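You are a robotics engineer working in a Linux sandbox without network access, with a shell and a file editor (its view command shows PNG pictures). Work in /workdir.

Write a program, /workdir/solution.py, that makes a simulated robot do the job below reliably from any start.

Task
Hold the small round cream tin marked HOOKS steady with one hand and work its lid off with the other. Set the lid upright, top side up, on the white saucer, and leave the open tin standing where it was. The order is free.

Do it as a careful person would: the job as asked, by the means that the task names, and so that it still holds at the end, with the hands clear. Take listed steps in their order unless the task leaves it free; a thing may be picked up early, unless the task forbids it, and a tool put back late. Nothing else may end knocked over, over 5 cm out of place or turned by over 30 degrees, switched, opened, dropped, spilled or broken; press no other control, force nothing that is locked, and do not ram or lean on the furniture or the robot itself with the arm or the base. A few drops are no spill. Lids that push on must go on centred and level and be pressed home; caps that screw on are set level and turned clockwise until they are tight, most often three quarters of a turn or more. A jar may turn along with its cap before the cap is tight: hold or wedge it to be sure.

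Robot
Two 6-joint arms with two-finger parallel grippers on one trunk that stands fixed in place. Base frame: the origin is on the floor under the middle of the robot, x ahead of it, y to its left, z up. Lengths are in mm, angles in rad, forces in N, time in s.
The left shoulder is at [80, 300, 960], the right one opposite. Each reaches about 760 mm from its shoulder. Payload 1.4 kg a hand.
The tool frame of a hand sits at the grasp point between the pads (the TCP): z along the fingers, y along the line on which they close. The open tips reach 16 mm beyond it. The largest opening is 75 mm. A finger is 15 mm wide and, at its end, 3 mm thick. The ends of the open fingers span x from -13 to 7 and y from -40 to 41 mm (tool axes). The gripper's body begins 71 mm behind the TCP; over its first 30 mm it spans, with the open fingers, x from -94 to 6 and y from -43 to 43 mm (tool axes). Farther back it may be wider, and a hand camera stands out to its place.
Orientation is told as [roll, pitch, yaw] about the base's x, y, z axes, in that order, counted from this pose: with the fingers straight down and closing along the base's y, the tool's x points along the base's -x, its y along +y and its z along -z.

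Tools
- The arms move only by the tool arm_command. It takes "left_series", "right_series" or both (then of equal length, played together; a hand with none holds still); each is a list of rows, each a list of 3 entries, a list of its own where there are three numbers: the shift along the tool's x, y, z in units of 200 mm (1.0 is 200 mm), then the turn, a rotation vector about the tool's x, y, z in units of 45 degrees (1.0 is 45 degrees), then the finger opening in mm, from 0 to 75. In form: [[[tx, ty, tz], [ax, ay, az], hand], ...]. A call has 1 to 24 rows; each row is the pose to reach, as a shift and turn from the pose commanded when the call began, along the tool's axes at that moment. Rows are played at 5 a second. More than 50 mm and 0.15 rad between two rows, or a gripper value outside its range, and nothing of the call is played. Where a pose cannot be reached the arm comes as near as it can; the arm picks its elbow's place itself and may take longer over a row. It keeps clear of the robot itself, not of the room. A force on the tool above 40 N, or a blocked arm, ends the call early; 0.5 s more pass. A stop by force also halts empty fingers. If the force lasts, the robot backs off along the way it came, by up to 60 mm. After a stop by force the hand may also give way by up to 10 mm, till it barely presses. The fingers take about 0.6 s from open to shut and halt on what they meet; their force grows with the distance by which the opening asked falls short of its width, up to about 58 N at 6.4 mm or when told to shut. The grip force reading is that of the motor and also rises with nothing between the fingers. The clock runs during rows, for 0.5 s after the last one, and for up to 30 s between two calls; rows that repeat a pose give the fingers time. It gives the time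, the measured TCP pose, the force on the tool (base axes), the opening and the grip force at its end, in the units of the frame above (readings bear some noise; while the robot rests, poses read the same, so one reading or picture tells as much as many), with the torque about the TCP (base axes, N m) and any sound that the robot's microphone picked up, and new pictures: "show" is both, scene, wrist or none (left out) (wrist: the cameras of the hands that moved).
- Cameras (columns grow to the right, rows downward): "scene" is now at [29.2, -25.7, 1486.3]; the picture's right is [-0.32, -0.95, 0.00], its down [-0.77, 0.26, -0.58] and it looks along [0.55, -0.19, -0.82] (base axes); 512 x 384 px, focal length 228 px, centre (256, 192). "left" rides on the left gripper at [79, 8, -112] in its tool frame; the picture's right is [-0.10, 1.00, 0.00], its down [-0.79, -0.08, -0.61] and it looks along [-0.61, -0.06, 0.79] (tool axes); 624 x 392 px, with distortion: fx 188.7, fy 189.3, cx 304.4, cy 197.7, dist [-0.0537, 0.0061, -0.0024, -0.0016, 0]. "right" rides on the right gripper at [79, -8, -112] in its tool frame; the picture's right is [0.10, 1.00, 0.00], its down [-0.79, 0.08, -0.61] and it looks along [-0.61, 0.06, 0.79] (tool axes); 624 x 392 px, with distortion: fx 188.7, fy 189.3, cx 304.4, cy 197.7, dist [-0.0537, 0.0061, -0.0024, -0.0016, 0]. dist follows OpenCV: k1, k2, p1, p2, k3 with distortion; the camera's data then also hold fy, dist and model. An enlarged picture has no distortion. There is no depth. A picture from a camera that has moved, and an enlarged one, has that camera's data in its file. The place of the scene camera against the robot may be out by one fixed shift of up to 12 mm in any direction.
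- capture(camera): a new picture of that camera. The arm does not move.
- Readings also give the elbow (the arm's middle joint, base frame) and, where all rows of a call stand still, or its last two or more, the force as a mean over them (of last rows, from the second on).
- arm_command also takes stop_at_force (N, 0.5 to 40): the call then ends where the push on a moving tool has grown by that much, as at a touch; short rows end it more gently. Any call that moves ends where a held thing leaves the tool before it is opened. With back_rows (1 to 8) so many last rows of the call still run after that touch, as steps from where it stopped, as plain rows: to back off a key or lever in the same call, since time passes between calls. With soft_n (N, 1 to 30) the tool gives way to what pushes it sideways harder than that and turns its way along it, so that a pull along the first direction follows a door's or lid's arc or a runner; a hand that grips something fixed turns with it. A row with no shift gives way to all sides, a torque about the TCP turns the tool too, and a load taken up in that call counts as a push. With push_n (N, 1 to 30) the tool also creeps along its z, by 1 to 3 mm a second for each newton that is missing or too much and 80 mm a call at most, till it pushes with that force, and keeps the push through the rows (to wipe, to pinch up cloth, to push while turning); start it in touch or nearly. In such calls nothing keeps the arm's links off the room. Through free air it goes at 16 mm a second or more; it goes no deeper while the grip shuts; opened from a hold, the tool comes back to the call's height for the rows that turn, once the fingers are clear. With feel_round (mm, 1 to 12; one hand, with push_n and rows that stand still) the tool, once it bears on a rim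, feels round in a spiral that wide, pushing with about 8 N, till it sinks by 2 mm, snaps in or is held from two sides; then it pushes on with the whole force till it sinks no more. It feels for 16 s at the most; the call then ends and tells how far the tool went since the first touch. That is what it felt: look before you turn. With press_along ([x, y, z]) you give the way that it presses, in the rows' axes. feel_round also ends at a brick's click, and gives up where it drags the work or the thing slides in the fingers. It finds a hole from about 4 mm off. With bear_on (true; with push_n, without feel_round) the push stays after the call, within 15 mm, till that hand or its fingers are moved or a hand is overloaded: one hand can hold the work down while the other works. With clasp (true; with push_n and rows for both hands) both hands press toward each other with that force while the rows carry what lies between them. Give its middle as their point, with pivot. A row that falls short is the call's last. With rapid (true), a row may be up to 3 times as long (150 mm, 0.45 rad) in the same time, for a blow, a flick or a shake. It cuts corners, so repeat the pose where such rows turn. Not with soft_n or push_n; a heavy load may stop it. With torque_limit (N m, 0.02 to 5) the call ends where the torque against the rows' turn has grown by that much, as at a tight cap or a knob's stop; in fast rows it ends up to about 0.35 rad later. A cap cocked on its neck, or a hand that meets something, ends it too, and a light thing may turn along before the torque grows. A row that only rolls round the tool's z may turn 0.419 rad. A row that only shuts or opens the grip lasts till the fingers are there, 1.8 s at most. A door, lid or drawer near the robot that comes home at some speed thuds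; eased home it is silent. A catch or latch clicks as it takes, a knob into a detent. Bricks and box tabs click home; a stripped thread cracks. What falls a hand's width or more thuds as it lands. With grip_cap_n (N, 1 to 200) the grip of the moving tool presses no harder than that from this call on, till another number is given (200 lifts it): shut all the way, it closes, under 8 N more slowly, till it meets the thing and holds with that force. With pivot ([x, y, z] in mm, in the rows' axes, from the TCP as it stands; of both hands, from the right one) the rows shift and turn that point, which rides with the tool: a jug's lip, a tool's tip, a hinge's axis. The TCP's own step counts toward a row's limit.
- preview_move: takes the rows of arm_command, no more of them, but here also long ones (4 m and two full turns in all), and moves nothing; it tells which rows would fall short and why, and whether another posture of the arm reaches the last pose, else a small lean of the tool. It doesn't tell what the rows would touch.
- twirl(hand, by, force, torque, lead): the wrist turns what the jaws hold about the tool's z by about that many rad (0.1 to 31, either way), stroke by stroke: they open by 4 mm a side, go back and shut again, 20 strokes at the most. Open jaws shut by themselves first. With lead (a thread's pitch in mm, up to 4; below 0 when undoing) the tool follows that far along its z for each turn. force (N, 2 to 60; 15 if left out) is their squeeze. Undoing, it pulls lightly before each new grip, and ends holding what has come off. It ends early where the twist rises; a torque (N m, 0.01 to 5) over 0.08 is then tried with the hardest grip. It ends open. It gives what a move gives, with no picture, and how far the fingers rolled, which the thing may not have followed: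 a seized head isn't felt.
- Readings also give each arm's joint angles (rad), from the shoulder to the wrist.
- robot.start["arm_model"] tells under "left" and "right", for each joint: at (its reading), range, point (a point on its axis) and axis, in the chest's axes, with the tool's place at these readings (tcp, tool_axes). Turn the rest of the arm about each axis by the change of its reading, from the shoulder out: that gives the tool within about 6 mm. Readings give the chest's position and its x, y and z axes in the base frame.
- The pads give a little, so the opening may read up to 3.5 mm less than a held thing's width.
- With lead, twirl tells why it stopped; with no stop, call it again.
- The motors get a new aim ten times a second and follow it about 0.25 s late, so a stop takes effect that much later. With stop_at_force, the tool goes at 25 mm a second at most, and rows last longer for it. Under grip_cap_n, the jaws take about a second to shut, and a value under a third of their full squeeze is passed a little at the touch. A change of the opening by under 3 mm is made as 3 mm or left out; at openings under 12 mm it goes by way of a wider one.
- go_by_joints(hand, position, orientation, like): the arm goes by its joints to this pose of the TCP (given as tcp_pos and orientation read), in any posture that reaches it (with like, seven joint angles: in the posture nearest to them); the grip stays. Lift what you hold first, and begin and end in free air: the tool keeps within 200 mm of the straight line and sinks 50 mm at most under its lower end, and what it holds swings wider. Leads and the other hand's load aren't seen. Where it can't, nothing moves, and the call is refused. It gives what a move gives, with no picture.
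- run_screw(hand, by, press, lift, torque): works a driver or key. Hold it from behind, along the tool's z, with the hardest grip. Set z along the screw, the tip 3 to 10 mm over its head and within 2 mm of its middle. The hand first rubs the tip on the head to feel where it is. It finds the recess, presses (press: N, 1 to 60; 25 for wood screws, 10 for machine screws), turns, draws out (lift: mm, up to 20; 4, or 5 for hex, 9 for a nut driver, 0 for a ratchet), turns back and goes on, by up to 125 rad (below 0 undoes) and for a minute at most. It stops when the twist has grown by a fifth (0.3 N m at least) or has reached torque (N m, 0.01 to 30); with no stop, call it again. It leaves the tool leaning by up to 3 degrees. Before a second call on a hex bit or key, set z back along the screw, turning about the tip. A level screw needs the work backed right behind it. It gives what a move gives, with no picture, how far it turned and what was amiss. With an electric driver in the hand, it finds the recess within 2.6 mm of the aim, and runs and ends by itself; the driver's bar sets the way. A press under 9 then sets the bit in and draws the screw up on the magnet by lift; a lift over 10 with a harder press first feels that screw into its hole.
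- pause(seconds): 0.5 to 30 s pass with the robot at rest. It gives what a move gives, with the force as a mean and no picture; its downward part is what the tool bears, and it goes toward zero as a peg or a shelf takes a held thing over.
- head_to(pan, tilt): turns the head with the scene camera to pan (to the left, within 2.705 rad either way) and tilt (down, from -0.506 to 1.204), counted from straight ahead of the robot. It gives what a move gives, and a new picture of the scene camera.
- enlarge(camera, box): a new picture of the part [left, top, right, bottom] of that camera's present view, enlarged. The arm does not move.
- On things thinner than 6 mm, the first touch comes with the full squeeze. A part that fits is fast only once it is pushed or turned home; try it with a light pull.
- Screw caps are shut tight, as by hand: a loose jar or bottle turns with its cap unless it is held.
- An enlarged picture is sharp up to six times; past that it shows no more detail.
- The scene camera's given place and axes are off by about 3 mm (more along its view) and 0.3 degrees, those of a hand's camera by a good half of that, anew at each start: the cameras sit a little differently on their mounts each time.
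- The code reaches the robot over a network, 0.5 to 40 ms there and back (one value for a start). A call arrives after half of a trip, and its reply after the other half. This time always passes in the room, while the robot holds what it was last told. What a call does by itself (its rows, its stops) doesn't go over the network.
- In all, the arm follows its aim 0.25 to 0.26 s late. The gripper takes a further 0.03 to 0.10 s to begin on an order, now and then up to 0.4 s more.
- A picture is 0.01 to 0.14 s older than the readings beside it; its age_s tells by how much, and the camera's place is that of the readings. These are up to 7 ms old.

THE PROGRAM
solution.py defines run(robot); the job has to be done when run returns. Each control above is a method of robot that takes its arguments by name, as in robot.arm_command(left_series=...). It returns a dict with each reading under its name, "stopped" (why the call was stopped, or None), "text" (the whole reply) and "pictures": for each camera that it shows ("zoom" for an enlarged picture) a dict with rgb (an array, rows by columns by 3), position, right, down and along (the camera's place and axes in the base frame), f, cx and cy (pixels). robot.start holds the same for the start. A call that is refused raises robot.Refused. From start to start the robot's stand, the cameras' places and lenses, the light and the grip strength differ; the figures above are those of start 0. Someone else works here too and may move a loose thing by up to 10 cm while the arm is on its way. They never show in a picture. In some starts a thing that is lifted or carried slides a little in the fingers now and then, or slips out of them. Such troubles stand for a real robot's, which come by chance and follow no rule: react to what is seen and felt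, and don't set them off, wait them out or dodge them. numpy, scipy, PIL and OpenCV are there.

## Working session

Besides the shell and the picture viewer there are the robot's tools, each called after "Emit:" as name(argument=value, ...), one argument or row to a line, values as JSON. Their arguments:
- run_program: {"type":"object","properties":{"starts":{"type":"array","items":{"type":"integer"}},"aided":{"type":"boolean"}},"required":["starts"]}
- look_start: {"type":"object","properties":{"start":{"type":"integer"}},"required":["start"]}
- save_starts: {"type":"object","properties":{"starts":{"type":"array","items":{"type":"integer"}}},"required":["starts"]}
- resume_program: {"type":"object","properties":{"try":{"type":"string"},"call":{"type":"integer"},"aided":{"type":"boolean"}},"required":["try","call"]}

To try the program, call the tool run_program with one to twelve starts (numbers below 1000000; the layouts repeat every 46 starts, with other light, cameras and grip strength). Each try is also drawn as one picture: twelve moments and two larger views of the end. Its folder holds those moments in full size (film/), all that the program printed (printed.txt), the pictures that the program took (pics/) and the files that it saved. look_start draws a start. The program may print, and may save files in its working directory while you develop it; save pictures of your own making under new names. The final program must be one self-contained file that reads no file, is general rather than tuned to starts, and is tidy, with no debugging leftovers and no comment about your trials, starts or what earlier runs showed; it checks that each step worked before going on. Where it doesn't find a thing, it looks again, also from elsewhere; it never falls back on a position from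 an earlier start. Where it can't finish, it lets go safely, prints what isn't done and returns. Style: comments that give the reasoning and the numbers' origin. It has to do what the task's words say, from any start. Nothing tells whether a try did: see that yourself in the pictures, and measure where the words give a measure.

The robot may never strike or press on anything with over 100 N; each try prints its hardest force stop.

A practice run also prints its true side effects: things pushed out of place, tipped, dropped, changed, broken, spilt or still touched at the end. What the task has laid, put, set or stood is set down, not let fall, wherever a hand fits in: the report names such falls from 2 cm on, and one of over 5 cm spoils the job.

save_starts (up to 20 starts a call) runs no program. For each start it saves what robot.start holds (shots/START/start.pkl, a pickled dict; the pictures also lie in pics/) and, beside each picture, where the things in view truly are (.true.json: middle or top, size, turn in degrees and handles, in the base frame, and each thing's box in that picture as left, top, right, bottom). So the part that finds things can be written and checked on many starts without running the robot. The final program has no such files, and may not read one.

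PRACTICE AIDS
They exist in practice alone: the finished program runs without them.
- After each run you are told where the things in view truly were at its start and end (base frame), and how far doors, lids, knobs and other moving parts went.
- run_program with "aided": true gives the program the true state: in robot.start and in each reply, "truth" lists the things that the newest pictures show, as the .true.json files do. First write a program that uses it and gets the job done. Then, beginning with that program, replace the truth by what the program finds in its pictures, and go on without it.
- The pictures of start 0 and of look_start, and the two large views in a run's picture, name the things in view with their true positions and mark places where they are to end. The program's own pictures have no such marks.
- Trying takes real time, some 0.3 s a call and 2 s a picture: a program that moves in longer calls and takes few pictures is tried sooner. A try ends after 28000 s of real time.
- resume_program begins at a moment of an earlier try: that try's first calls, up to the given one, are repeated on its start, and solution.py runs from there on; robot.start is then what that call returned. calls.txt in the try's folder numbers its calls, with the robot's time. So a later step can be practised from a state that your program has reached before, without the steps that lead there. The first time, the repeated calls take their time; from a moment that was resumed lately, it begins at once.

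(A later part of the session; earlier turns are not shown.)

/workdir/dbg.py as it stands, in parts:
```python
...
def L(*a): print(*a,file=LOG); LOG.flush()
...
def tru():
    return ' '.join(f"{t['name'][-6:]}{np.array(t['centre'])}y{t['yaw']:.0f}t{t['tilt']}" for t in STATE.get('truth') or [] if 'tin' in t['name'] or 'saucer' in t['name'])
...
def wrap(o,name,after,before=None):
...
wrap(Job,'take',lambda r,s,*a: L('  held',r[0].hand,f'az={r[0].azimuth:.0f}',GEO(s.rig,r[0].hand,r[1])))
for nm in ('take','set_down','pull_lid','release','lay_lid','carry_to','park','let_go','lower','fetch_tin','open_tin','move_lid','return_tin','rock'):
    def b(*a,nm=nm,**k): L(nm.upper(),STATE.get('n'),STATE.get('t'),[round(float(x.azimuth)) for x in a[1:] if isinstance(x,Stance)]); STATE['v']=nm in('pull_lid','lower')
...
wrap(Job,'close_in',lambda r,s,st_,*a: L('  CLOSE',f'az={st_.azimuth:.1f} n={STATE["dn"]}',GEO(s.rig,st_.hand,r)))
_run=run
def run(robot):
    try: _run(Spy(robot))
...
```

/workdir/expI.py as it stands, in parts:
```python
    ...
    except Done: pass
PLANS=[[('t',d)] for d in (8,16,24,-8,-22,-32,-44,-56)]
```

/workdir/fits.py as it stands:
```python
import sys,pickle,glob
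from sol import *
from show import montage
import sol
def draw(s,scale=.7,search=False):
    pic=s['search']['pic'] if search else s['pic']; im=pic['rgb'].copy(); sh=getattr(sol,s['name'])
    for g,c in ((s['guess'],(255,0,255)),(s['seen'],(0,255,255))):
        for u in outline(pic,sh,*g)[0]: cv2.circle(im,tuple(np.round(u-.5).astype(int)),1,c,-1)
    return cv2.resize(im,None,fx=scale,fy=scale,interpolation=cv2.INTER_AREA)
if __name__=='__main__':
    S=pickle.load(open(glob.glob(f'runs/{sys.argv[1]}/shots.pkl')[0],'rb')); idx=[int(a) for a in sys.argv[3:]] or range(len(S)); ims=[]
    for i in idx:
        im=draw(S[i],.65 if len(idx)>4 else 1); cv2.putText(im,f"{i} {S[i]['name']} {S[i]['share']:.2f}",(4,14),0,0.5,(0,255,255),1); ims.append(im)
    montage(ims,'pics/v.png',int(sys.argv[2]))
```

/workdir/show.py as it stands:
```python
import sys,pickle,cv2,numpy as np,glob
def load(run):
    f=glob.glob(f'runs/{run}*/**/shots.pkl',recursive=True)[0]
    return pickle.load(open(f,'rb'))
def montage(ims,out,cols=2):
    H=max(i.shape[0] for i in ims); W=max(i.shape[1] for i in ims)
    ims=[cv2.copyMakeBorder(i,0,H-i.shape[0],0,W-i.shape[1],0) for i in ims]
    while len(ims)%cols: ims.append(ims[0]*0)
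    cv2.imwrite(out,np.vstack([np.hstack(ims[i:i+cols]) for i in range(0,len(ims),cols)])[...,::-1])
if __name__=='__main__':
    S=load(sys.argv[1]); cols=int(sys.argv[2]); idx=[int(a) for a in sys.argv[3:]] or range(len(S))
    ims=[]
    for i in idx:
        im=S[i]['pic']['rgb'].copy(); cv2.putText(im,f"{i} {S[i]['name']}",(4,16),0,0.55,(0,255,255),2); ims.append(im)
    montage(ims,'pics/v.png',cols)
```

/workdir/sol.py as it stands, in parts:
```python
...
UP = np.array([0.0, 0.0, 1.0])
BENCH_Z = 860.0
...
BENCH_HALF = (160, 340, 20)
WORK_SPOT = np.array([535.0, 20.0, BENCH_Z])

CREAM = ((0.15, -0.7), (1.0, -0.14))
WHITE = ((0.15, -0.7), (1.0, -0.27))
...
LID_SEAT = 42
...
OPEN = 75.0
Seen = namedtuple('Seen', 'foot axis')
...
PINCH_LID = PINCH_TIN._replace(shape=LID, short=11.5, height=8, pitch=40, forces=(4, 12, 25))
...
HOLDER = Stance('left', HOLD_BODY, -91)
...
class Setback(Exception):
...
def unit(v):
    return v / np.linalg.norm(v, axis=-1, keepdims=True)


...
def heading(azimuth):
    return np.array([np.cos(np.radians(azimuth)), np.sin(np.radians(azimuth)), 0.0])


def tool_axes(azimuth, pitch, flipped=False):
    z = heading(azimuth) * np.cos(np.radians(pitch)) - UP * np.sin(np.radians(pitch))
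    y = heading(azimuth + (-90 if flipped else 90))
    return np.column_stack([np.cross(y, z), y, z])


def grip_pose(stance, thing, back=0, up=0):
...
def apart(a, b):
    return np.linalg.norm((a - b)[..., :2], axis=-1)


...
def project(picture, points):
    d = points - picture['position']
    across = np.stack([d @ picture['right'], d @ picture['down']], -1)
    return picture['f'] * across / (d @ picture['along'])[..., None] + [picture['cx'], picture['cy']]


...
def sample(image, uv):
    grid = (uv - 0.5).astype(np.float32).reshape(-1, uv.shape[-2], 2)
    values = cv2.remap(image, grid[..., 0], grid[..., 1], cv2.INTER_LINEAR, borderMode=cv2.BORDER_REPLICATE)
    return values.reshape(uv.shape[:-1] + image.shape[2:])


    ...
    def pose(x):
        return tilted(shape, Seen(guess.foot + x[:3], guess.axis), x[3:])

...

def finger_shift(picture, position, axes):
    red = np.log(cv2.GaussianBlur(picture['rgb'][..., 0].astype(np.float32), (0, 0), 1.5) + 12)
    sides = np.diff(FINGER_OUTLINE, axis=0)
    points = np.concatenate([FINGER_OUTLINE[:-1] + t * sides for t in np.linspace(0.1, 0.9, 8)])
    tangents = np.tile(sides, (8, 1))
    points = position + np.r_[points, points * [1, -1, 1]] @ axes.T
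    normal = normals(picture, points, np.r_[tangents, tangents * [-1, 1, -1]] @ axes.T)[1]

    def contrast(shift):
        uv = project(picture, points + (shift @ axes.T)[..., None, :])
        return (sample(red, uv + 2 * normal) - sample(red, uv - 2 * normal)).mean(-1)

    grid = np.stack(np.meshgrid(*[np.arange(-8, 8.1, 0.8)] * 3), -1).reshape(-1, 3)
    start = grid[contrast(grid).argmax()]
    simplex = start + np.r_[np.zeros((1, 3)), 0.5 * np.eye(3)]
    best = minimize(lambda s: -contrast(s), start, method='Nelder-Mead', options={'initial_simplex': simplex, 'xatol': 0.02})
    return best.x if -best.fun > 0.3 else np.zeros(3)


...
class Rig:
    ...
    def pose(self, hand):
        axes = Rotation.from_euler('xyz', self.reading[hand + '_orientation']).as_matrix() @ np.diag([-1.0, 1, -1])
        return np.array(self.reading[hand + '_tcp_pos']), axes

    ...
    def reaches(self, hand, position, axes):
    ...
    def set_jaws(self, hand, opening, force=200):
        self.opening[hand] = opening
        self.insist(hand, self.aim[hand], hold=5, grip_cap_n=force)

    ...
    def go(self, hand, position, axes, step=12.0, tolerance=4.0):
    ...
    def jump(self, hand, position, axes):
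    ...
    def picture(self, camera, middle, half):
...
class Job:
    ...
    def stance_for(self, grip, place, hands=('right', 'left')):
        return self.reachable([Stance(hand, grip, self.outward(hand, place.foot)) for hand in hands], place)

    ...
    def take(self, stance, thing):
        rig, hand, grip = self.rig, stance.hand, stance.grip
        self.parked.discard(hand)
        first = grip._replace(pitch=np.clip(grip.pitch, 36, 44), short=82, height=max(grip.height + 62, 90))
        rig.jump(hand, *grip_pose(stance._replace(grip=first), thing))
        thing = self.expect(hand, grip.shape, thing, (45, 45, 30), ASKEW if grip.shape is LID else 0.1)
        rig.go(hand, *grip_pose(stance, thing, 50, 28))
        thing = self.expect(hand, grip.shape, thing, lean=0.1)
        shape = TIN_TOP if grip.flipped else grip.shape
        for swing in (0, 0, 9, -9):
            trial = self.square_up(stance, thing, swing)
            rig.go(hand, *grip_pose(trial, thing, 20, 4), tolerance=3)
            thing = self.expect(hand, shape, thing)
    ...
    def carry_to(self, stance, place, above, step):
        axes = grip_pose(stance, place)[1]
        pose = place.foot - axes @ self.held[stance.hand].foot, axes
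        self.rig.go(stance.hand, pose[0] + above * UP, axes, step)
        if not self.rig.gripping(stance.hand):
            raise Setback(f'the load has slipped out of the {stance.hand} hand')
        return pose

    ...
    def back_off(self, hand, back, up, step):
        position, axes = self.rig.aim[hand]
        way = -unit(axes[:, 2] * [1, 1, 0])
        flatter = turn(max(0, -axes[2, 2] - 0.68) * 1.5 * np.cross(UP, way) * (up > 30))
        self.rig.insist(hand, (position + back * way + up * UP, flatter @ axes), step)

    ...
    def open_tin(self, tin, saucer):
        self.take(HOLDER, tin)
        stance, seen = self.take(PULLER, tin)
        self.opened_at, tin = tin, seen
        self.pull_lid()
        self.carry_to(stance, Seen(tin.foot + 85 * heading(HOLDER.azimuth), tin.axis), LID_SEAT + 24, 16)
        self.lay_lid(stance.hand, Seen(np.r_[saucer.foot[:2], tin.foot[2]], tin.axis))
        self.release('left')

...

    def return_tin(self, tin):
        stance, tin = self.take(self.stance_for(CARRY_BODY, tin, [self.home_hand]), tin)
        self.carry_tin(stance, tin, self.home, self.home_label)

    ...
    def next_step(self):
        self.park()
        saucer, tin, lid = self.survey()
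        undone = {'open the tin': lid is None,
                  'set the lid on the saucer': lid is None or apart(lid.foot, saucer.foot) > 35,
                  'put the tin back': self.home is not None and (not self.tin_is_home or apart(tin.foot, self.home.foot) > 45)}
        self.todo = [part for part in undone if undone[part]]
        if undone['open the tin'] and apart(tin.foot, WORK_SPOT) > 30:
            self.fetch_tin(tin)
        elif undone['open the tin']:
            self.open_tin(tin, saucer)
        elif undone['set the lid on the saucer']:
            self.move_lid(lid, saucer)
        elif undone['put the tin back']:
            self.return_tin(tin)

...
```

View /workdir/runs/051_start11/film.png

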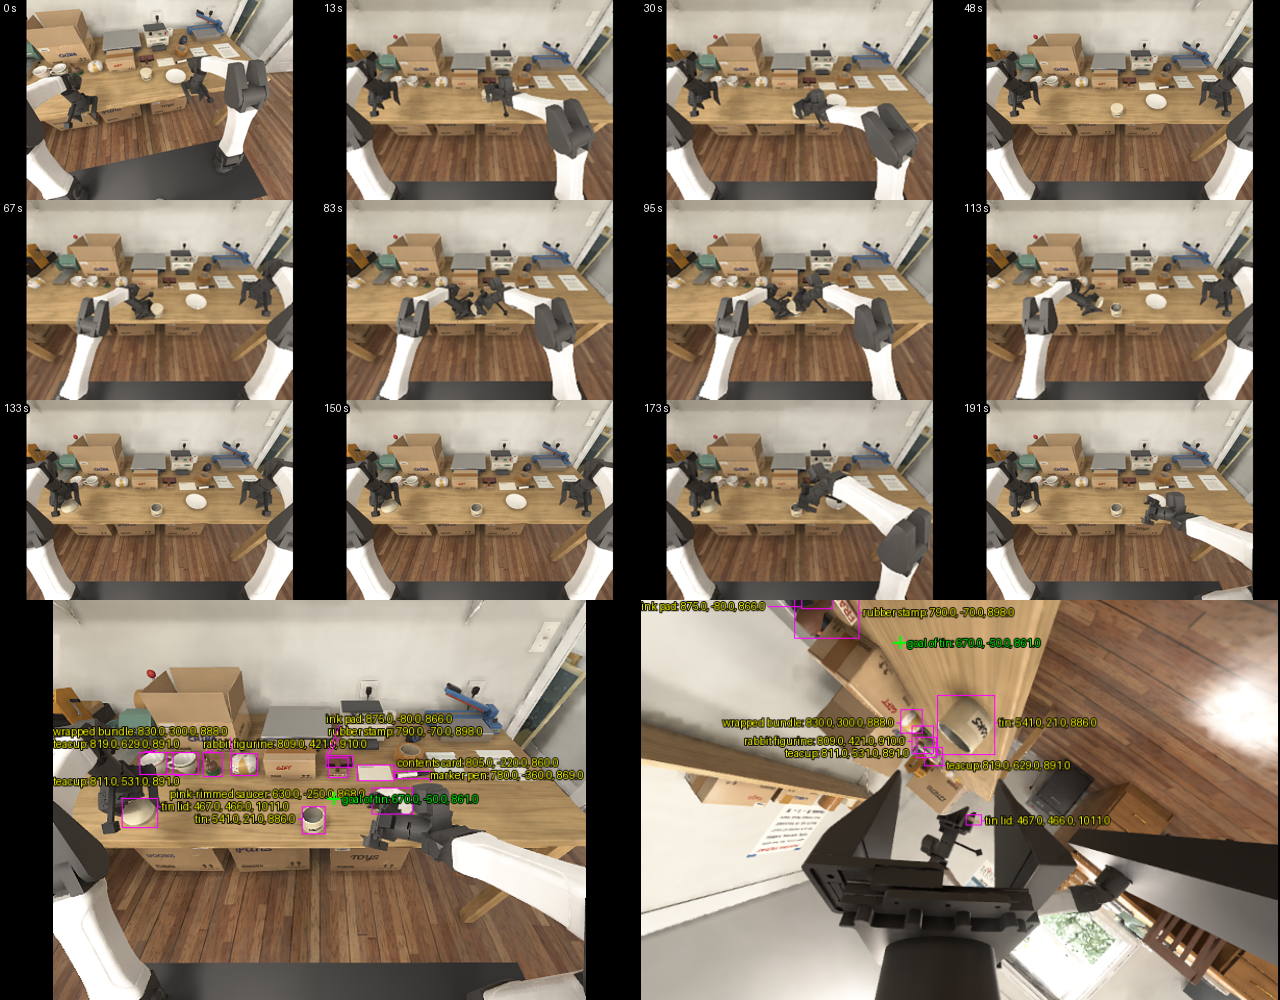

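```bash
cd /workdir && for s in 8 14; do echo == $s; n=$(grep -n "^PARK" runs/051_start$s/log.txt | sed -n 4p | cut -d: -f1); sed -n "$n,\$p" runs/051_start$s/log.txt | sed -e 's/ saucer\[[^]]*\]y-*[0-9]*t[0-9]*//' -e 's/p=\[[^]]*\] p-aim/pa/' -e 's/rot=\[[^]]*\] //' -e 's/  */ /g' | cut -c1-200 | head -14; done; for s in 16 13 19; do echo == $s;  grep "look.* LID\|DROP\|!!" runs/051_start$s/log.txt | sed -e 's/ saucer\[[^]]*\]y-*[0-9]*t[0-9]*//' -e 's/  */ /g' | cut -c1-210 | head -12; done; cat sv.py | head -30; python3 -c "
import pickle
s=pickle.load(open('shots/0/start.pkl','rb'))
print(s['arm_model']['right']['range'])"
```

```text
== 8
PARK 118 113.7 []
 jump 120 r pa=[-0.3 -0.5 1.9] F=[-5.3 2.2 -1.8] w=75.0 g=0.1
 jump 122 l pa=[ 1.5 0.6 -6.9] F=[4.8 1.3 0.7] w=74.8 g=0.1
 look 125 scene #23 SAUCER [ 625. -251.9 870.6] ax[-0.1 0. ] q=0.81 sc=0.89 | tin[540. 11. 886.]y-71t0
 look 126 scene OPEN_TIN [ 767.7 -316. 843.3] sc=0.27 NONE | tin[540. 11. 886.]y-71t0
 look 127 scene CLOSED_TIN [551.3 10.6 844.7] sc=0.49 NONE | tin[540. 11. 886.]y-71t0
 look 128 scene #24 LID [548.8 23.4 910.2] ax[ 7.9 16.2] q=0.79 sc=0.71 | tin[540. 11. 886.]y-71t0
MOVE_LID 128 120.3 []
TAKE 128 120.3 [76]
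LET_GO 128 120.3 []
RELEASE 128 120.3 []
 jaws 130 (75.0,) r pa=[ 0.6 -0.2 0.3] F=[0.6 1.2 0.2] w=75.0 g=0.0
PARK 132 127.7 []
 jump 134 r pa=[-0.4 -0.3 2.8] F=[-4.9 2.8 -2.8] w=75.0 g=0.0
== 14
PARK 124 117.9 []
 jump 126 r pa=[-0.8 -1.6 1. ] F=[-4.1 0.6 -2.6] w=75.0 g=0.1
 jump 128 l pa=[ 1.6 0.8 -6.6] F=[ 0. 0. -2.] w=75.0 g=0.0
 look 131 scene #23 SAUCER [ 626.4 -259.3 869. ] ax[0.1 0.2] q=0.96 sc=0.90 | tin[538. 26. 886.]y-71t0 in lid[537. 38. 913.]y-81t15
 look 132 scene OPEN_TIN [782.2 237.1 855.1] sc=0.29 NONE | tin[538. 26. 886.]y-71t0 in lid[537. 38. 913.]y-81t15
 look 133 scene CLOSED_TIN [535.4 29.6 869.3] sc=0.48 NONE | tin[538. 26. 886.]y-71t0 in lid[537. 38. 913.]y-81t15
 look 134 scene #24 LID [534.6 27.8 912.2] ax[ 1.9 15. ] q=0.76 sc=0.73 | tin[538. 26. 886.]y-71t0 in lid[537. 38. 913.]y-81t15
MOVE_LID 134 124.4 []
TAKE 134 124.4 [76]
LET_GO 134 124.4 []
RELEASE 134 124.4 []
 jaws 136 (75.0,) r pa=[-0.2 -0.2 -2.3] F=[ 3.1 -1.2 1.6] w=75.0 g=0.1
PARK 138 131.6 []
 jump 140 r pa=[-2.3 -0.3 1.5] F=[-6.2 1.5 -2.5] w=75.0 g=0.0
== 16
 !! 109 100.0 None ['heard: pop']
DROP
 look 139 scene #28 LID [ 619.7 -327.5 855.3] ax[0. 0.] q=0.00 sc=0.29 NONE | tin[541. 11. 886.]y-70t0 in lid[516. -82. 866.]y40t180
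 look 141 scene #29 LID [521.6 -84.5 868.7] ax[-0. 0.] q=0.99 sc=0.79 | tin[541. 11. 886.]y-70t0 in lid[516. -82. 866.]y40t180
 look 144 right #30 LID [517. -72.1 875.9] ax[-1. -4.4] q=0.90 sc=0.61 s=71.7 side=16.5 h=76.2 th=43.4 roll=-3.1 w=75.0 | tin[541. 11. 886.]y-70t0 in lid[516. -82. 866.]y40t180
 look 147 right #31 LID [515.5 -73.9 874.6] ax[-1.2 -4.7] q=0.86 sc=0.71 s=59.9 side=-1.6 h=36.5 th=40.2 roll=-0.0 w=75.0 | tin[541. 11. 886.]y-70t0 in lid[516. -82. 866.]y40t180
 look 150 right #32 LID [514.3 -76.2 873.3] ax[-1. -4.6] q=0.85 sc=0.70 s=28.3 side=-1.7 h=13.3 th=39.8 roll=0.0 w=75.0 | tin[541. 11. 886.]y-70t0 in lid[516. -82. 866.]y40t180
 look 153 right #33 LID [515.4 -76.9 872.7] ax[-1.2 -4.5] q=0.79 sc=0.67 s=18.8 side=-1.8 h=9.4 th=40.1 roll=0.3 w=75.0 | tin[541. 11. 886.]y-70t0 in lid[516. -82. 866.]y40t180
 look 157 right #34 LID [515.9 -75.3 872.7] ax[-1.3 -4.4] q=0.75 sc=0.69 s=11.1 side=1.3 h=8.8 th=39.6 roll=0.0 w=75.0 | 
 look 159 right #35 LID [515.2 -73.9 872.4] ax[-1.4 -4.2] q=0.74 sc=0.69 s=10.9 side=1.1 h=9.1 th=39.8 roll=0.1 w=75.0 | tin[541. 11. 886.]y-70t0 in lid[517. -82. 866.]y40t180
 look 163 right #36 LID [516.1 -74.1 872.5] ax[-1.4 -4.2] q=0.78 sc=0.70 s=10.8 side=1.2 h=9.4 th=39.7 roll=0.1 w=73.1 | tin[541. 11. 886.]y-70t0 in lid[517. -82. 867.]y40t180
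== 13
 !! 97 92.0 None ['heard: pop']
DROP
 !! 113 106.3 stopped in row 1 (right hand): the held thing left the tool; the commanded pose is now the measured one ['stopped in row 1 (right hand): the held thing left the tool; the commanded pose is now the
DROP
 look 212 scene #39 LID [ 619.1 -332.7 857.4] ax[0. 0.] q=0.00 sc=0.29 NONE | 
 look 214 scene #40 LID [547.1 -81.8 868.8] ax[-0. 0.] q=0.95 sc=0.81 | 
 look 217 right #41 LID [549.2 -71.5 870.3] ax[-2.5 -0.4] q=0.80 sc=0.69 s=78.1 side=13.2 h=79.8 th=43.0 roll=0.7 w=75.0 | 
 look 220 right #42 LID [546.7 -71.2 870.7] ax[-1.7 -0.4] q=0.88 sc=0.73 s=59.6 side=1.7 h=33.9 th=39.1 roll=-0.4 w=75.0 | 
 look 222 right #43 LID [546.3 -72.2 869.5] ax[-1.8 -0.4] q=0.91 sc=0.69 s=32.6 side=0.6 h=14.1 th=39.8 roll=-0.2 w=75.0 | 
 look 225 right #44 LID [546.9 -71.8 868.9] ax[-1.7 -0.2] q=0.88 sc=0.64 s=17.1 side=-0.6 h=9.9 th=39.6 roll=0.2 w=75.0 | 
 look 229 right #45 LID [547. -72. 868.3] ax[-1.7 -0.2] q=0.84 sc=0.67 s=10.5 side=0.2 h=9.3 th=40.0 roll=0.0 w=75.0 | 
 look 233 right #46 LID [548. -71.6 868.2] ax[-1.8 -0.1] q=0.85 sc=0.70 s=11.5 side=0.6 h=9.4 th=39.9 roll=0.0 w=73.3 | tin[533. 8. 886.]y-70t0 in lid[544. -78. 867.]y59t180
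== 19
 !! 97 91.9 None ['heard: pop']
DROP
 look 128 scene #25 LID [501.5 16.7 914.9] ax[-17.1 -17.1] q=0.00 sc=0.43 NONE | tin[530. 21. 886.]y-74t0
 look 134 scene #28 LID [500.7 17.6 914.3] ax[-17.1 -17.1] q=0.00 sc=0.43 NONE | tin[530. 21. 886.]y-74t0
 look 140 scene #31 LID [ 608.5 -325.3 855.5] ax[0. 0.] q=0.00 sc=0.31 NONE | tin[530. 21. 886.]y-74t0
 look 141 scene #32 LID [ 796.8 -244.5 864.6] ax[0. 0.] q=0.00 sc=0.33 NONE | tin[530. 21. 886.]y-74t0
 look 142 scene #33 LID [539.2 13.5 879.6] ax[-24.6 -14.7] q=0.39 sc=0.47 | tin[530. 21. 886.]y-74t0
 look 145 right #34 LID [559.9 -16. 930. ] ax[-24.6 -14.7] q=0.00 sc=0.23 NONE | tin[530. 21. 886.]y-74t0 in lid[521. -15. 898.]y-50t64
 look 157 scene #37 LID [502.7 13.7 915.8] ax[-17.1 -17.1] q=0.00 sc=0.45 NONE | tin[530. 21. 886.]y-74t0
 look 163 scene #40 LID [504.1 16.5 917. ] ax[-17.1 -17.1] q=0.00 sc=0.42 NONE | tin[530. 21. 886.]y-74t0
 look 169 scene #43 LID [ 608.5 -325.3 855.5] ax[0. 0.] q=0.00 sc=0.31 NONE | tin[530. 21. 886.]y-74t0
 look 170 scene #44 LID [ 789.2 -246.9 857.9] ax[0. 0.] q=0.00 sc=0.33 NONE | tin[530. 21. 886.]y-74t0
import sys,pickle
from sol import *
from show import montage
from fits import draw
ims=[]
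for a in sys.argv[2:]:
    run,i=a.split(':'); S=pickle.load(open(f'runs/{run}/shots.pkl','rb')); s=S[int(i)]
    im=draw(s,.8,search=True); cv2.putText(im,f"{a} {s['name']} {s['search']['score']:.2f}",(4,14),0,0.5,(0,255,255),1); ims.append(im)
montage(ims,'pics/v.png',int(sys.argv[1]))
[[-2.58309, 3.01942], [-1.53589, 2.05949], [0.0, 0.0], [0.03491, 3.05433], [-1.53589, 1.53589], [0.03491, 3.10669], [-2.05949, 2.05949]]
```

```bash
cd /workdir && cat show.py | head -20; cat > raw.py <<'E'
import sys,pickle,cv2,numpy as np
from show import montage
ims=[]
for a in sys.argv[2:]:
    run,i=a.split(':'); S=pickle.load(open(f'runs/{run}/shots.pkl','rb')); s=S[int(i)]
    im=np.ascontiguousarray(cv2.resize(s['pic']['rgb'],(420,280))); cv2.putText(im,f"{a} {s['name']}",(4,14),0,0.5,(0,255,255),1); ims.append(im)
montage(ims,'pics/v.png',int(sys.argv[1]))
E
grep "look.* LID" runs/051_start6/log.txt | cut -c1-60 | head -4; python3 raw.py 3 051_start16:29 051_start16:30 051_start16:31 051_start13:40 051_start13:41 051_start13:42 051_start19:33 051_start19:34 051_start6:30
```

```text
import sys,pickle,cv2,numpy as np,glob
def load(run):
    f=glob.glob(f'runs/{run}*/**/shots.pkl',recursive=True)[0]
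    return pickle.load(open(f,'rb'))
def montage(ims,out,cols=2):
    H=max(i.shape[0] for i in ims); W=max(i.shape[1] for i in ims)
    ims=[cv2.copyMakeBorder(i,0,H-i.shape[0],0,W-i.shape[1],0) for i in ims]
    while len(ims)%cols: ims.append(ims[0]*0)
    cv2.imwrite(out,np.vstack([np.hstack(ims[i:i+cols]) for i in range(0,len(ims),cols)])[...,::-1])
if __name__=='__main__':
    S=load(sys.argv[1]); cols=int(sys.argv[2]); idx=[int(a) for a in sys.argv[3:]] or range(len(S))
    ims=[]
    for i in idx:
        im=S[i]['pic']['rgb'].copy(); cv2.putText(im,f"{i} {S[i]['name']}",(4,16),0,0.55,(0,255,255),2); ims.append(im)
    montage(ims,'pics/v.png',cols)
  look 158 scene #30 LID [555.    2.4 907.6] ax[  1.9 -14.2]
  look 161 right #31 LID [543.2   7.6 918.1] ax[ -2.5 -15. ]
  look 164 right #32 LID [538.8   9.5 920.7] ax[ -2.3 -15.3]
  look 167 right #33 LID [538.    9.3 918.7] ax[ -2.  -15.4]
```

View /workdir/pics/v.png

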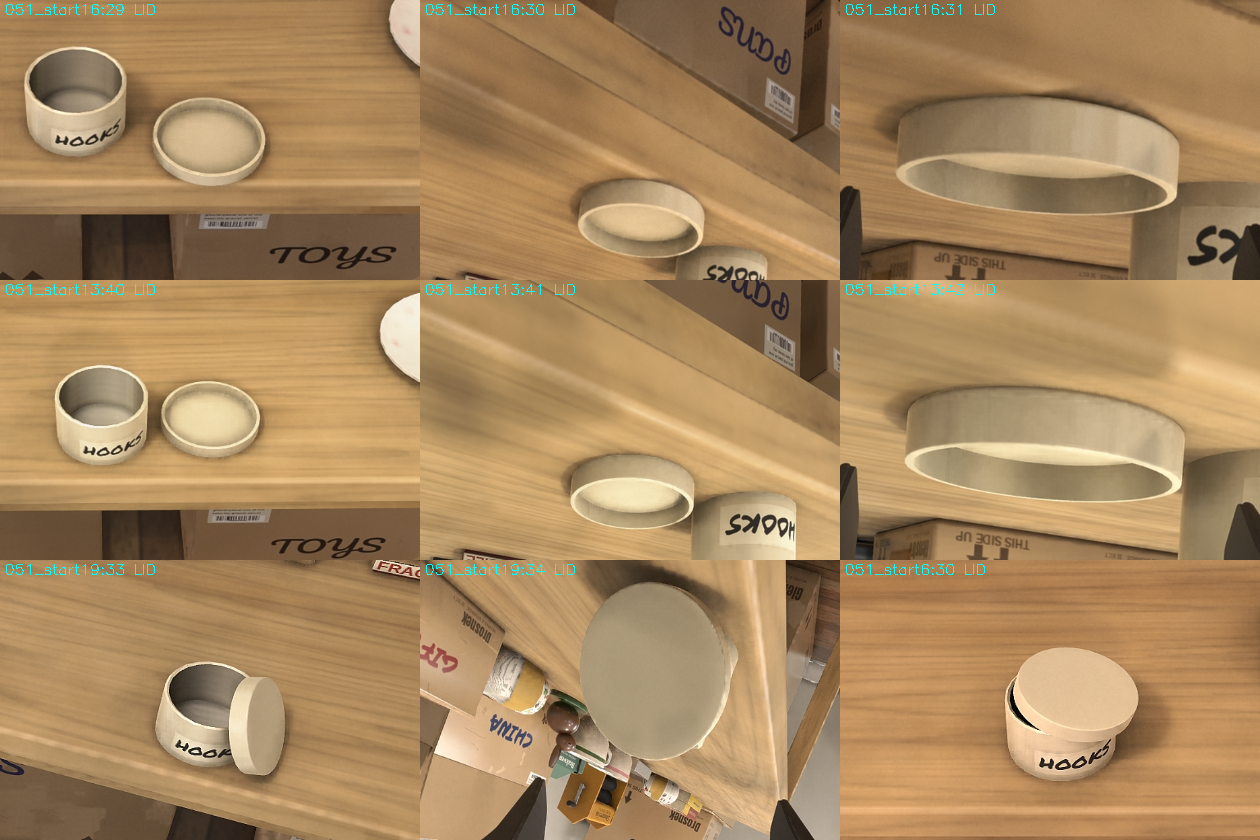

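```bash
cd /workdir && cat > hollow.py <<'E'
import pickle,glob,sys
from sol import *
def feat(pic,seen):
    away=unit(np.cross(np.cross(seen.axis,seen.foot-pic['position']),seen.axis)); side=np.cross(seen.axis,away)
    pts=seen.foot+13*seen.axis+np.arange(0,35)[:,None,None]*away+np.arange(-6,7,2)[None,:,None]*side
    g=np.log(sample(pic['rgb'].mean(2).astype(np.float32),project(pic,pts)).mean(1)+12)
    return np.median(g[:15])-g[24:].min()
out=[]
for f in sorted(glob.glob('runs/03[2-5]_*/shots.pkl')+glob.glob('runs/05[01]_*/shots.pkl')):
    for i,s in enumerate(pickle.load(open(f,'rb'))):
        if s['name']=='LID' and s['share']>0.3 and s['pic']['position'][2]>1300:
            t=[t for t in s['truth'] or [] if 'lid' in t['name']]
            out.append((round(float(feat(s['pic'],Seen(*s['seen']))),2),f[5:-10],i,round(s['share'],2),t[0]['tilt'] if t else None))
out.sort(); print(len(out),np.percentile([o[0] for o in out],[5,50,90])); print(out[-8:])
E
python3 hollow.py
cat > reachf.py <<'E'
import pickle
from sol import *
class R: start=pickle.load(open('shots/0/start.pkl','rb'))
rig=Rig(R)
for pitch in (30,38):
  for x in (520,580):
    for y in (-400,-300,-200,-120,-60,0,60):
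        ok=[a for a in range(-180,180,10) if rig.reaches('right',np.array([x,y,BENCH_Z+55.]),tool_axes(a,pitch,True))]
        print(pitch,x,y,ok)
print([rig.reaches('left',*grip_pose(HOLDER,Seen(np.array([535,y,860.]),UP))) for y in (20,50,70,90,110)])
E
python3 reachf.py
```

```text
110 [0.0045 0.02   0.101 ]
[(0.15, '051_start11', 33, np.float64(0.78), 15), (0.15, '051_start11', 40, np.float64(0.68), 15), (0.24, '032_start23', 46, np.float64(0.59), 17), (0.26, '032_start23', 30, np.float64(0.59), 17), (0.27, '032_start23', 36, np.float64(0.55), 17), (0.27, '032_start23', 57, np.float64(0.64), 17), (0.38, '051_start13', 40, np.float64(0.95), None), (0.38, '051_start16', 29, np.float64(0.99), 180)]
30 520 -400 [-90, -80, -70, 50, 60, 70]
30 520 -300 [-80, -70, -60, 60, 70, 80]
30 520 -200 [-70, -60, -50, 70, 80, 90]
30 520 -120 [-50, -40, 80, 90, 100]
30 520 -60 [-50, -40, 90, 100]
30 520 0 [-40, -30, 100]
30 520 60 [-30, 100]
30 580 -400 [-80, -70, 50, 60]
30 580 -300 [-70, -60, 60, 70]
30 580 -200 [-60, -50, 70, 80]
30 580 -120 [-50, -40, 80, 90]
30 580 -60 [-40, 90]
30 580 0 []
30 580 60 []
38 520 -400 [-90, -80, -70, 50, 60, 70]
38 520 -300 [-80, -70, -60, 60, 70, 80]
38 520 -200 [-70, -60, -50, 70, 80, 90]
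38 520 -120 [-60, -50, -40, 80, 90, 100]
38 520 -60 [-50, -40, -30, 90, 100]
38 520 0 [-40, -30, 90, 100]
38 520 60 [-20, 100]
38 580 -400 [-80, -70, 50, 60]
38 580 -300 [-70, -60, 60, 70]
38 580 -200 [-60, -50, 70, 80]
38 580 -120 [-50, -40, 80, 90]
38 580 -60 [-40, 90]
38 580 0 [90]
38 580 60 []
[np.True_, np.True_, np.True_, np.True_, np.True_]
```

```bash
cd /workdir && cp sol.py sol_v9.py && python3 - <<'E'
s=open('sol.py').read()
s=s.replace('''def finger_shift(picture''','''def upside_down(picture, lid):
    away = unit(np.cross(np.cross(lid.axis, lid.foot - picture['position']), lid.axis))
    strip = np.arange(35)[:, None, None] * away + np.arange(-6, 7, 2)[:, None] * np.cross(lid.axis, away)
    grey = sample(picture['rgb'].mean(2), project(picture, lid.foot + 13 * lid.axis + strip)).mean(1)
    return grey[24:].min() < 0.75 * np.median(grey[:15])


def finger_shift(picture''')
s=s.replace("rig.jump(hand, *grip_pose(stance._replace(grip=first), thing))","rig.jump(hand, *grip_pose(stance._replace(grip=first), Seen(thing.foot, UP)))")
s=s.replace('''        self.carry_to(stance, Seen(tin.foot + 85 * heading(HOLDER.azimuth), tin.axis), LID_SEAT + 24, 16)
''','''        across = heading(HOLDER.azimuth)
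        try:
            self.carry_to(stance, Seen(tin.foot + 85 * across, tin.axis), LID_SEAT + 24, 16)
        except Setback:
            position, axes = self.rig.pose('left')
            self.rig.go('left', position - 45 * across, axes, 6)
            self.opened_at = Seen(self.opened_at.foot - 45 * across, UP)
            raise
''')
s=s.replace('''    def return_tin(self, tin):''','''    def turn_lid_over(self, lid):
        rig = self.rig
        stance, lid = self.take(self.stance_for(PINCH_LID, lid, ['right']), lid)
        self.carry_to(stance, lid, 150, 16)
        axes = tool_axes(88, 27, flipped=True)
        rig.jump('right', TURNING_SPOT + 170 * UP, axes)
        rig.go('right', TURNING_SPOT + 66 * UP, axes)
        rig.set_jaws('right', OPEN)
        self.back_off('right', 60, 70, 12)

    def return_tin(self, tin):''')
s=s.replace("WORK_SPOT = np.array([535.0, 20.0, BENCH_Z])\n","WORK_SPOT = np.array([535.0, 20.0, BENCH_Z])\nTURNING_SPOT = np.array([520.0, -70.0, BENCH_Z])\n")
s=s.replace('''        undone = {'open the tin': lid is None,
                  'set the lid on the saucer': lid is None or apart(lid.foot, saucer.foot) > 35,''','''        inverted = lid and upside_down(self.rig.last_picture, lid)
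        undone = {'open the tin': lid is None,
                  'set the lid on the saucer': lid is None or inverted or apart(lid.foot, saucer.foot) > 35,''')
s=s.replace('''        elif undone['set the lid on the saucer']:
''','''        elif inverted:
            self.turn_lid_over(lid)
        elif undone['set the lid on the saucer']:
''')
open('sol.py','w').write(s)
d=open('dbg.py').read()
d=d.replace("'move_lid','return_tin'","'move_lid','turn_lid_over','return_tin'")
d=d.replace("_run=run\n","""def ud(r,picture,lid):
    away = unit(np.cross(np.cross(lid.axis, lid.foot - picture['position']), lid.axis))
    strip = np.arange(35)[:, None, None] * away + np.arange(-6, 7, 2)[:, None] * np.cross(lid.axis, away)
    grey = sample(picture['rgb'].mean(2), project(picture, lid.foot + 13 * lid.axis + strip)).mean(1)
    q=grey[24:].min()/np.median(grey[:15]); L('  inverted',r,round(q,2),tru())
    if q<.9: print('shade',round(q,2),tru().replace('  ',' ')[:62])
wrap(globals(),'upside_down',ud)
_run=run
""")
open('dbg.py','w').write(d)
e=open('expI.py').read()
e=e.replace("(8,16,24,-8,-22,-32,-44,-56)","(-40,-48,-36,10,-52,-44,-44,-56)")
open('expI.py','w').write(e)
E
cat sol.py dbg.py expI.py > solution.py
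```

```text
(no output)
```

Emit:
run_program(
  starts=[8,11,3,6,16,19],
  aided=true,
)

```text
start 8: the program ran to its end; ended at 439 s after 507 calls; force stops 0; side effects: none; picture: runs/052_start8/film.png
truly, at the start (base frame, mm): tin middle [670.0, -50.0, 886.0], turned -90.0 degrees; pink-rimmed saucer middle [630.0, -250.0, 868.0], turned -90.0 degrees; tin lid middle [670.0, -50.0, 908.0], turned -90.0 degrees; marker pen middle [780.0, -360.0, 869.0], turned -82.0 degrees; contents card middle [805.0, -220.0, 860.0], turned -90.0 degrees; rabbit figurine middle [809.0, 421.0, 910.0], turned 160.0 degrees; wrapped bundle middle [830.0, 300.0, 888.0], turned -80.0 degrees
truly, at the end (base frame, mm): 
truly, parts that move: label dial turns from 0 (shut) to 180 (open) degrees: 0 at the start, 0 to 0 on the way, 0 at the end; label printer print key slides from 0 (shut) to 3 (open) mm: -0 at the start, -0 to -0 on the way, -0 at the end; parcel scale tare key slides from 0 (shut) to 3 (open) mm: -0 at the start, -0 to -0 on the way, -0 at the end
pull 6 71.5 48.8
dropped [532. -18.] tin[538.  7. 886.]y-70t1 in lid[516. -97. 866.]y50t180 saucer[
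setback: drop
shade 0.69 tin[538. 50. 886.]y-70t0 saucer[ 630. -250. 868.]y-90t0 in lid
regrip right LID 65.0 1
regrip right LID 66.0 1
setback: it found no way there; nothing moved
shade 0.68 tin[538. 50. 886.]y-70t0 saucer[ 630. -250. 868.]y-90t0 in lid
regrip right LID 66.0 1
regrip right LID 66.0 1
setback: it found no way there; nothing moved
shade 0.65 tin[538. 50. 886.]y-70t0 saucer[ 630. -250. 868.]y-90t0 in lid
regrip right LID 66.4 1
regrip right LID 66.3 1
setback: it found no way there; nothing moved
shade 0.65 tin[538. 50. 886.]y-70t0 saucer[ 630. -250. 868.]y-90t0
setback: the right camera does not see the lid where it should be
shade 0.72 tin[538. 50. 886.]y-70t0 saucer[ 630. -250. 868.]y-90t0
setback: a move ended early (out of reach)
not done, or not seen to be done: set the lid on the saucer, put the tin back

start 11: the program ran to its end; ended at 189 s after 207 calls; force stops 0; side effects: none; picture: runs/052_start11/film.png
truly, at the start (base frame, mm): tin middle [670.0, -50.0, 886.0], turned -90.0 degrees; pink-rimmed saucer middle [630.0, -250.0, 868.0], turned -90.0 degrees; tin lid middle [670.0, -50.0, 908.0], turned -90.0 degrees; marker pen middle [780.0, -360.0, 869.0], turned -82.0 degrees; contents card middle [805.0, -220.0, 860.0], turned -90.0 degrees; rabbit figurine middle [809.0, 421.0, 910.0], turned 160.0 degrees; wrapped bundle middle [830.0, 300.0, 888.0], turned -80.0 degrees
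truly, at the end (base frame, mm): tin middle [537.0, 62.0, 886.0], turned -69.0 degrees; tin lid middle [524.0, -6.0, 893.0], turned -51.0 degrees; pink-rimmed saucer middle [630.0, -250.0, 868.0], turned -90.0 degrees; rubber stamp middle [790.0, -70.0, 898.0], turned -90.0 degrees; rabbit figurine middle [809.0, 421.0, 910.0], turned 160.0 degrees; teacup middle [811.0, 531.0, 891.0], turned 110.0 degrees; contents card middle [805.0, -220.0, 860.0], turned -90.0 degrees; teacup middle [819.0, 629.0, 891.0], turned -70.0 degrees; wrapped bundle middle [830.0, 300.0, 888.0], turned -80.0 degrees; ink pad middle [875.0, -80.0, 866.0], turned -90.0 degrees; marker pen middle [780.0, -360.0, 869.0], turned -82.0 degrees; small parcel middle [832.0, 110.0, 905.0], turned -90.0 degrees
truly, parts that move: parcel scale tare key slides from 0 (shut) to 3 (open) mm: -0 at the start, -0 to -0 on the way, -0 at the end; label dial turns from 0 (shut) to 180 (open) degrees: 0 at the start, 0 to 0 on the way, 0 at the end; label printer print key slides from 0 (shut) to 3 (open) mm: -0 at the start, -0 to -0 on the way, -0 at the end
pull 5 71.4 46.3
dropped [526. -26.] tin[537. 16. 887.]y-70t1 in lid[526. -22. 897.]y-54t60 saucer[
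setback: drop
shade 0.82 tin[537. 62. 886.]y-69t0 saucer[ 630. -250. 868.]y-90t0
setback: the right camera does not see the lid where it should be
shade 0.83 tin[537. 62. 886.]y-69t0 saucer[ 630. -250. 868.]y-90t0
setback: the right camera does not see the lid where it should be
shade 0.83 tin[537. 62. 886.]y-69t0 saucer[ 630. -250. 868.]y-90t0
setback: the right camera does not see the lid where it should be
shade 0.83 tin[537. 62. 886.]y-69t0 saucer[ 630. -250. 868.]y-90t0
setback: the right camera does not see the lid where it should be
shade 0.82 tin[537. 62. 886.]y-69t0 saucer[ 630. -250. 868.]y-90t0
setback: the right camera does not see the lid where it should be
not done, or not seen to be done: set the lid on the saucer, put the tin back

start 3: the program ran to its end; ended at 204 s after 209 calls; force stops 0; side effects: none; picture: runs/052_start3/film.png
truly, at the start (base frame, mm): tin middle [670.0, 0.0, 886.0], turned -90.0 degrees; pink-rimmed saucer middle [630.0, -200.0, 868.0], turned -90.0 degrees; marker pen middle [780.0, -310.0, 869.0], turned -82.0 degrees; tin lid middle [670.0, 0.0, 908.0], turned -90.0 degrees; contents card middle [805.0, -170.0, 860.0], turned -90.0 degrees; wrapped bundle middle [830.0, 350.0, 888.0], turned -80.0 degrees; rabbit figurine middle [809.0, 471.0, 910.0], turned 160.0 degrees
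truly, at the end (base frame, mm): tin middle [534.0, 64.0, 886.0], turned -69.0 degrees; tin lid middle [534.0, 78.0, 913.0], turned -64.0 degrees; pink-rimmed saucer middle [630.0, -200.0, 868.0], turned -90.0 degrees; rubber stamp middle [790.0, -20.0, 898.0], turned -90.0 degrees; rabbit figurine middle [809.0, 471.0, 910.0], turned 160.0 degrees; contents card middle [805.0, -170.0, 860.0], turned -90.0 degrees; teacup middle [811.0, 581.0, 891.0], turned 110.0 degrees; wrapped bundle middle [830.0, 350.0, 888.0], turned -80.0 degrees; marker pen middle [780.0, -310.0, 869.0], turned -82.0 degrees; ink pad middle [875.0, -30.0, 866.0], turned -90.0 degrees; teacup middle [819.0, 679.0, 891.0], turned -70.0 degrees; small parcel middle [832.0, 160.0, 905.0], turned -90.0 degrees
truly, parts that move: parcel scale tare key slides from 0 (shut) to 3 (open) mm: -0 at the start, -0 to -0 on the way, -0 at the end; label dial turns from 0 (shut) to 180 (open) degrees: 0 at the start, 0 to 0 on the way, 0 at the end; label printer print key slides from 0 (shut) to 3 (open) mm: -0 at the start, -0 to -0 on the way, -0 at the end
pull 6 71.4 37.2
dropped [533.  28.] tin[535. 23. 886.]y-69t0 in lid[535. 36. 915.]y-65t12 saucer[ 
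setback: drop
setback: a move ended early (out of reach)
setback: no hand reaches there with the lid
setback: a move ended early (out of reach)
setback: no hand reaches there with the lid
setback: a move ended early (out of reach)
not done, or not seen to be done: set the lid on the saucer, put the tin back

start 6: the program ran to its end; ended at 218 s after 229 calls; force stops 0; side effects: tin/cap on the floor; picture: runs/052_start6/film.png
truly, at the start (base frame, mm): tin middle [670.0, 0.0, 886.0], turned -90.0 degrees; pink-rimmed saucer middle [630.0, -200.0, 868.0], turned -90.0 degrees; marker pen middle [780.0, -310.0, 869.0], turned -82.0 degrees; tin lid middle [670.0, 0.0, 908.0], turned -90.0 degrees; contents card middle [805.0, -170.0, 860.0], turned -90.0 degrees; wrapped bundle middle [830.0, 350.0, 888.0], turned -80.0 degrees; rabbit figurine middle [809.0, 471.0, 910.0], turned 160.0 degrees
truly, at the end (base frame, mm): tin middle [540.0, 47.0, 886.0], turned -70.0 degrees; pink-rimmed saucer middle [630.0, -200.0, 868.0], turned -90.0 degrees; rabbit figurine middle [809.0, 471.0, 910.0], turned 160.0 degrees; teacup middle [811.0, 581.0, 891.0], turned 110.0 degrees; wrapped bundle middle [830.0, 350.0, 888.0], turned -80.0 degrees; teacup middle [819.0, 679.0, 891.0], turned -70.0 degrees; rubber stamp middle [790.0, -20.0, 898.0], turned -90.0 degrees
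truly, parts that move: label dial turns from 0 (shut) to 180 (open) degrees: 0 at the start, 0 to 0 on the way, 0 at the end; label printer print key slides from 0 (shut) to 3 (open) mm: -0 at the start, -0 to -0 on the way, -0 at the end; parcel scale tare key slides from 0 (shut) to 3 (open) mm: -0 at the start, -0 to -0 on the way, -0 at the end
pull 7 69.9 31.3
dropped [526. -29.] tin[537.  6. 887.]y-71t1 in lid[532. -76. 866.]y104t180 saucer
setback: drop
shade 0.67 tin[540. 47. 886.]y-70t0 saucer[ 630. -200. 868.]y-90t0 in lid
setback: a move ended early (stopped in row 8 (right hand): the held thing left the tool; the commanded pose is now the measured one)
shade 0.83 tin[540. 47. 886.]y-70t0 saucer[ 630. -200. 868.]y-90t0
setback: the right camera does not see the lid where it should be
shade 0.65 tin[540. 47. 886.]y-70t0 saucer[ 630. -200. 868.]y-90t0
setback: the right camera does not see the lid where it should be
shade 0.65 tin[540. 47. 886.]y-70t0 saucer[ 630. -200. 868.]y-90t0
setback: the right camera does not see the lid where it should be
shade 0.57 tin[540. 47. 886.]y-70t0 saucer[ 630. -200. 868.]y-90t0
setback: the right camera does not see the lid where it should be
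not done, or not seen to be done: set the lid on the saucer, put the tin back

start 16: the program ran to its end; ended at 396 s after 442 calls; force stops 0; side effects: none; picture: runs/052_start16/film.png
truly, at the start (base frame, mm): tin middle [670.0, -100.0, 886.0], turned -90.0 degrees; pink-rimmed saucer middle [630.0, -300.0, 868.0], turned -90.0 degrees; tin lid middle [670.0, -100.0, 908.0], turned -90.0 degrees; marker pen middle [780.0, -410.0, 869.0], turned -82.0 degrees; contents card middle [805.0, -270.0, 860.0], turned -90.0 degrees; rabbit figurine middle [809.0, 371.0, 910.0], turned 160.0 degrees; rubber stamp middle [790.0, -120.0, 898.0], turned -90.0 degrees; wrapped bundle middle [830.0, 250.0, 888.0], turned -80.0 degrees
truly, at the end (base frame, mm): tin middle [542.0, 52.0, 886.0], turned -70.0 degrees; tin lid middle [572.0, -59.0, 866.0], turned 12.0 degrees; pink-rimmed saucer middle [630.0, -300.0, 868.0], turned -90.0 degrees; rubber stamp middle [790.0, -120.0, 898.0], turned -90.0 degrees; teacup middle [811.0, 481.0, 891.0], turned 110.0 degrees; rabbit figurine middle [809.0, 371.0, 910.0], turned 160.0 degrees; teacup middle [819.0, 579.0, 891.0], turned -70.0 degrees; contents card middle [805.0, -270.0, 860.0], turned -90.0 degrees; small parcel middle [832.0, 60.0, 905.0], turned -90.0 degrees; ink pad middle [875.0, -130.0, 866.0], turned -90.0 degrees; wrapped bundle middle [830.0, 250.0, 888.0], turned -80.0 degrees; marker pen middle [780.0, -410.0, 869.0], turned -82.0 degrees
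truly, parts that move: parcel scale tare key slides from 0 (shut) to 3 (open) mm: -0 at the start, -0 to -0 on the way, -0 at the end; label dial turns from 0 (shut) to 180 (open) degrees: 0 at the start, 0 to 0 on the way, 0 at the end; label printer print key slides from 0 (shut) to 3 (open) mm: -0 at the start, -0 to -0 on the way, -0 at the end
pull 7 72.3 51.5
dropped [530. -19.] 
setback: drop
shade 0.68 
regrip right LID 66.0 1
regrip right LID 65.2 1
regrip right LID 66.0 1
regrip right LID 65.0 1
setback: the right hand gets no firm grip on the lid
shade 0.67 tin[542. 52. 886.]y-70t0 saucer[ 630. -300. 868.]y-90t0
setback: a move ended early (stopped in row 10 (right hand): the held thing left the tool; the commanded pose is now the measured one)
shade 0.66 tin[542. 52. 886.]y-70t0 saucer[ 630. -300. 868.]y-90t0 in lid
setback: it found no way there; nothing moved
shade 0.66 tin[542. 52. 886.]y-70t0 saucer[ 630. -300. 868.]y-90t0 in lid
setback: it found no way there; nothing moved
shade 0.64 tin[542. 52. 886.]y-70t0 saucer[ 630. -300. 868.]y-90t0 in lid
setback: it found no way there; nothing moved
not done, or not seen to be done: set the lid on the saucer, put the tin back

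start 19: the program ran to its end; ended at 262 s after 273 calls; force stops 0; side effects: none; picture: runs/052_start19/film.png
truly, at the start (base frame, mm): tin middle [670.0, -100.0, 886.0], turned -90.0 degrees; pink-rimmed saucer middle [630.0, -300.0, 868.0], turned -90.0 degrees; tin lid middle [670.0, -100.0, 908.0], turned -90.0 degrees; marker pen middle [780.0, -410.0, 869.0], turned -82.0 degrees; contents card middle [805.0, -270.0, 860.0], turned -90.0 degrees; rabbit figurine middle [809.0, 371.0, 910.0], turned 160.0 degrees; rubber stamp middle [790.0, -120.0, 898.0], turned -90.0 degrees; wrapped bundle middle [830.0, 250.0, 888.0], turned -80.0 degrees
truly, at the end (base frame, mm): tin middle [535.0, 63.0, 886.0], turned -73.0 degrees; tin lid middle [546.0, 24.0, 896.0], turned -58.0 degrees; pink-rimmed saucer middle [630.0, -300.0, 868.0], turned -90.0 degrees; rubber stamp middle [790.0, -120.0, 898.0], turned -90.0 degrees; small parcel middle [832.0, 60.0, 905.0], turned -90.0 degrees; teacup middle [811.0, 481.0, 891.0], turned 110.0 degrees; contents card middle [805.0, -270.0, 860.0], turned -90.0 degrees; rabbit figurine middle [809.0, 371.0, 910.0], turned 160.0 degrees; ink pad middle [875.0, -130.0, 866.0], turned -90.0 degrees; teacup middle [819.0, 579.0, 891.0], turned -70.0 degrees; wrapped bundle middle [830.0, 250.0, 888.0], turned -80.0 degrees; marker pen middle [780.0, -410.0, 869.0], turned -82.0 degrees; parcel scale tare key middle [960.0, -10.0, 895.0], slid to -0.0 (shut 0.0, open 3.0)
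truly, parts that move: parcel scale tare key slides from 0 (shut) to 3 (open) mm: -0 at the start, -0 to -0 on the way, -0 at the end; label dial turns from 0 (shut) to 180 (open) degrees: 0 at the start, 0 to 0 on the way, 0 at the end; label printer print key slides from 0 (shut) to 3 (open) mm: -0 at the start, -0 to -0 on the way, -0 at the end
pull 7 71.8 45.0
dropped [526. -32.] tin[533. 19. 886.]y-74t0 in lid[525. -15. 898.]y-48t64 saucer[
setback: drop
regrip right LID 65.9 1
setback: the right camera does not see the lid where it should be
regrip right LID 65.9 1
setback: the right camera does not see the lid where it should be
setback: the right camera does not see the lid where it should be
setback: the right camera does not see the lid where it should be
setback: the right camera does not see the lid where it should be
not done, or not seen to be done: set the lid on the saucer, put the tin back
```

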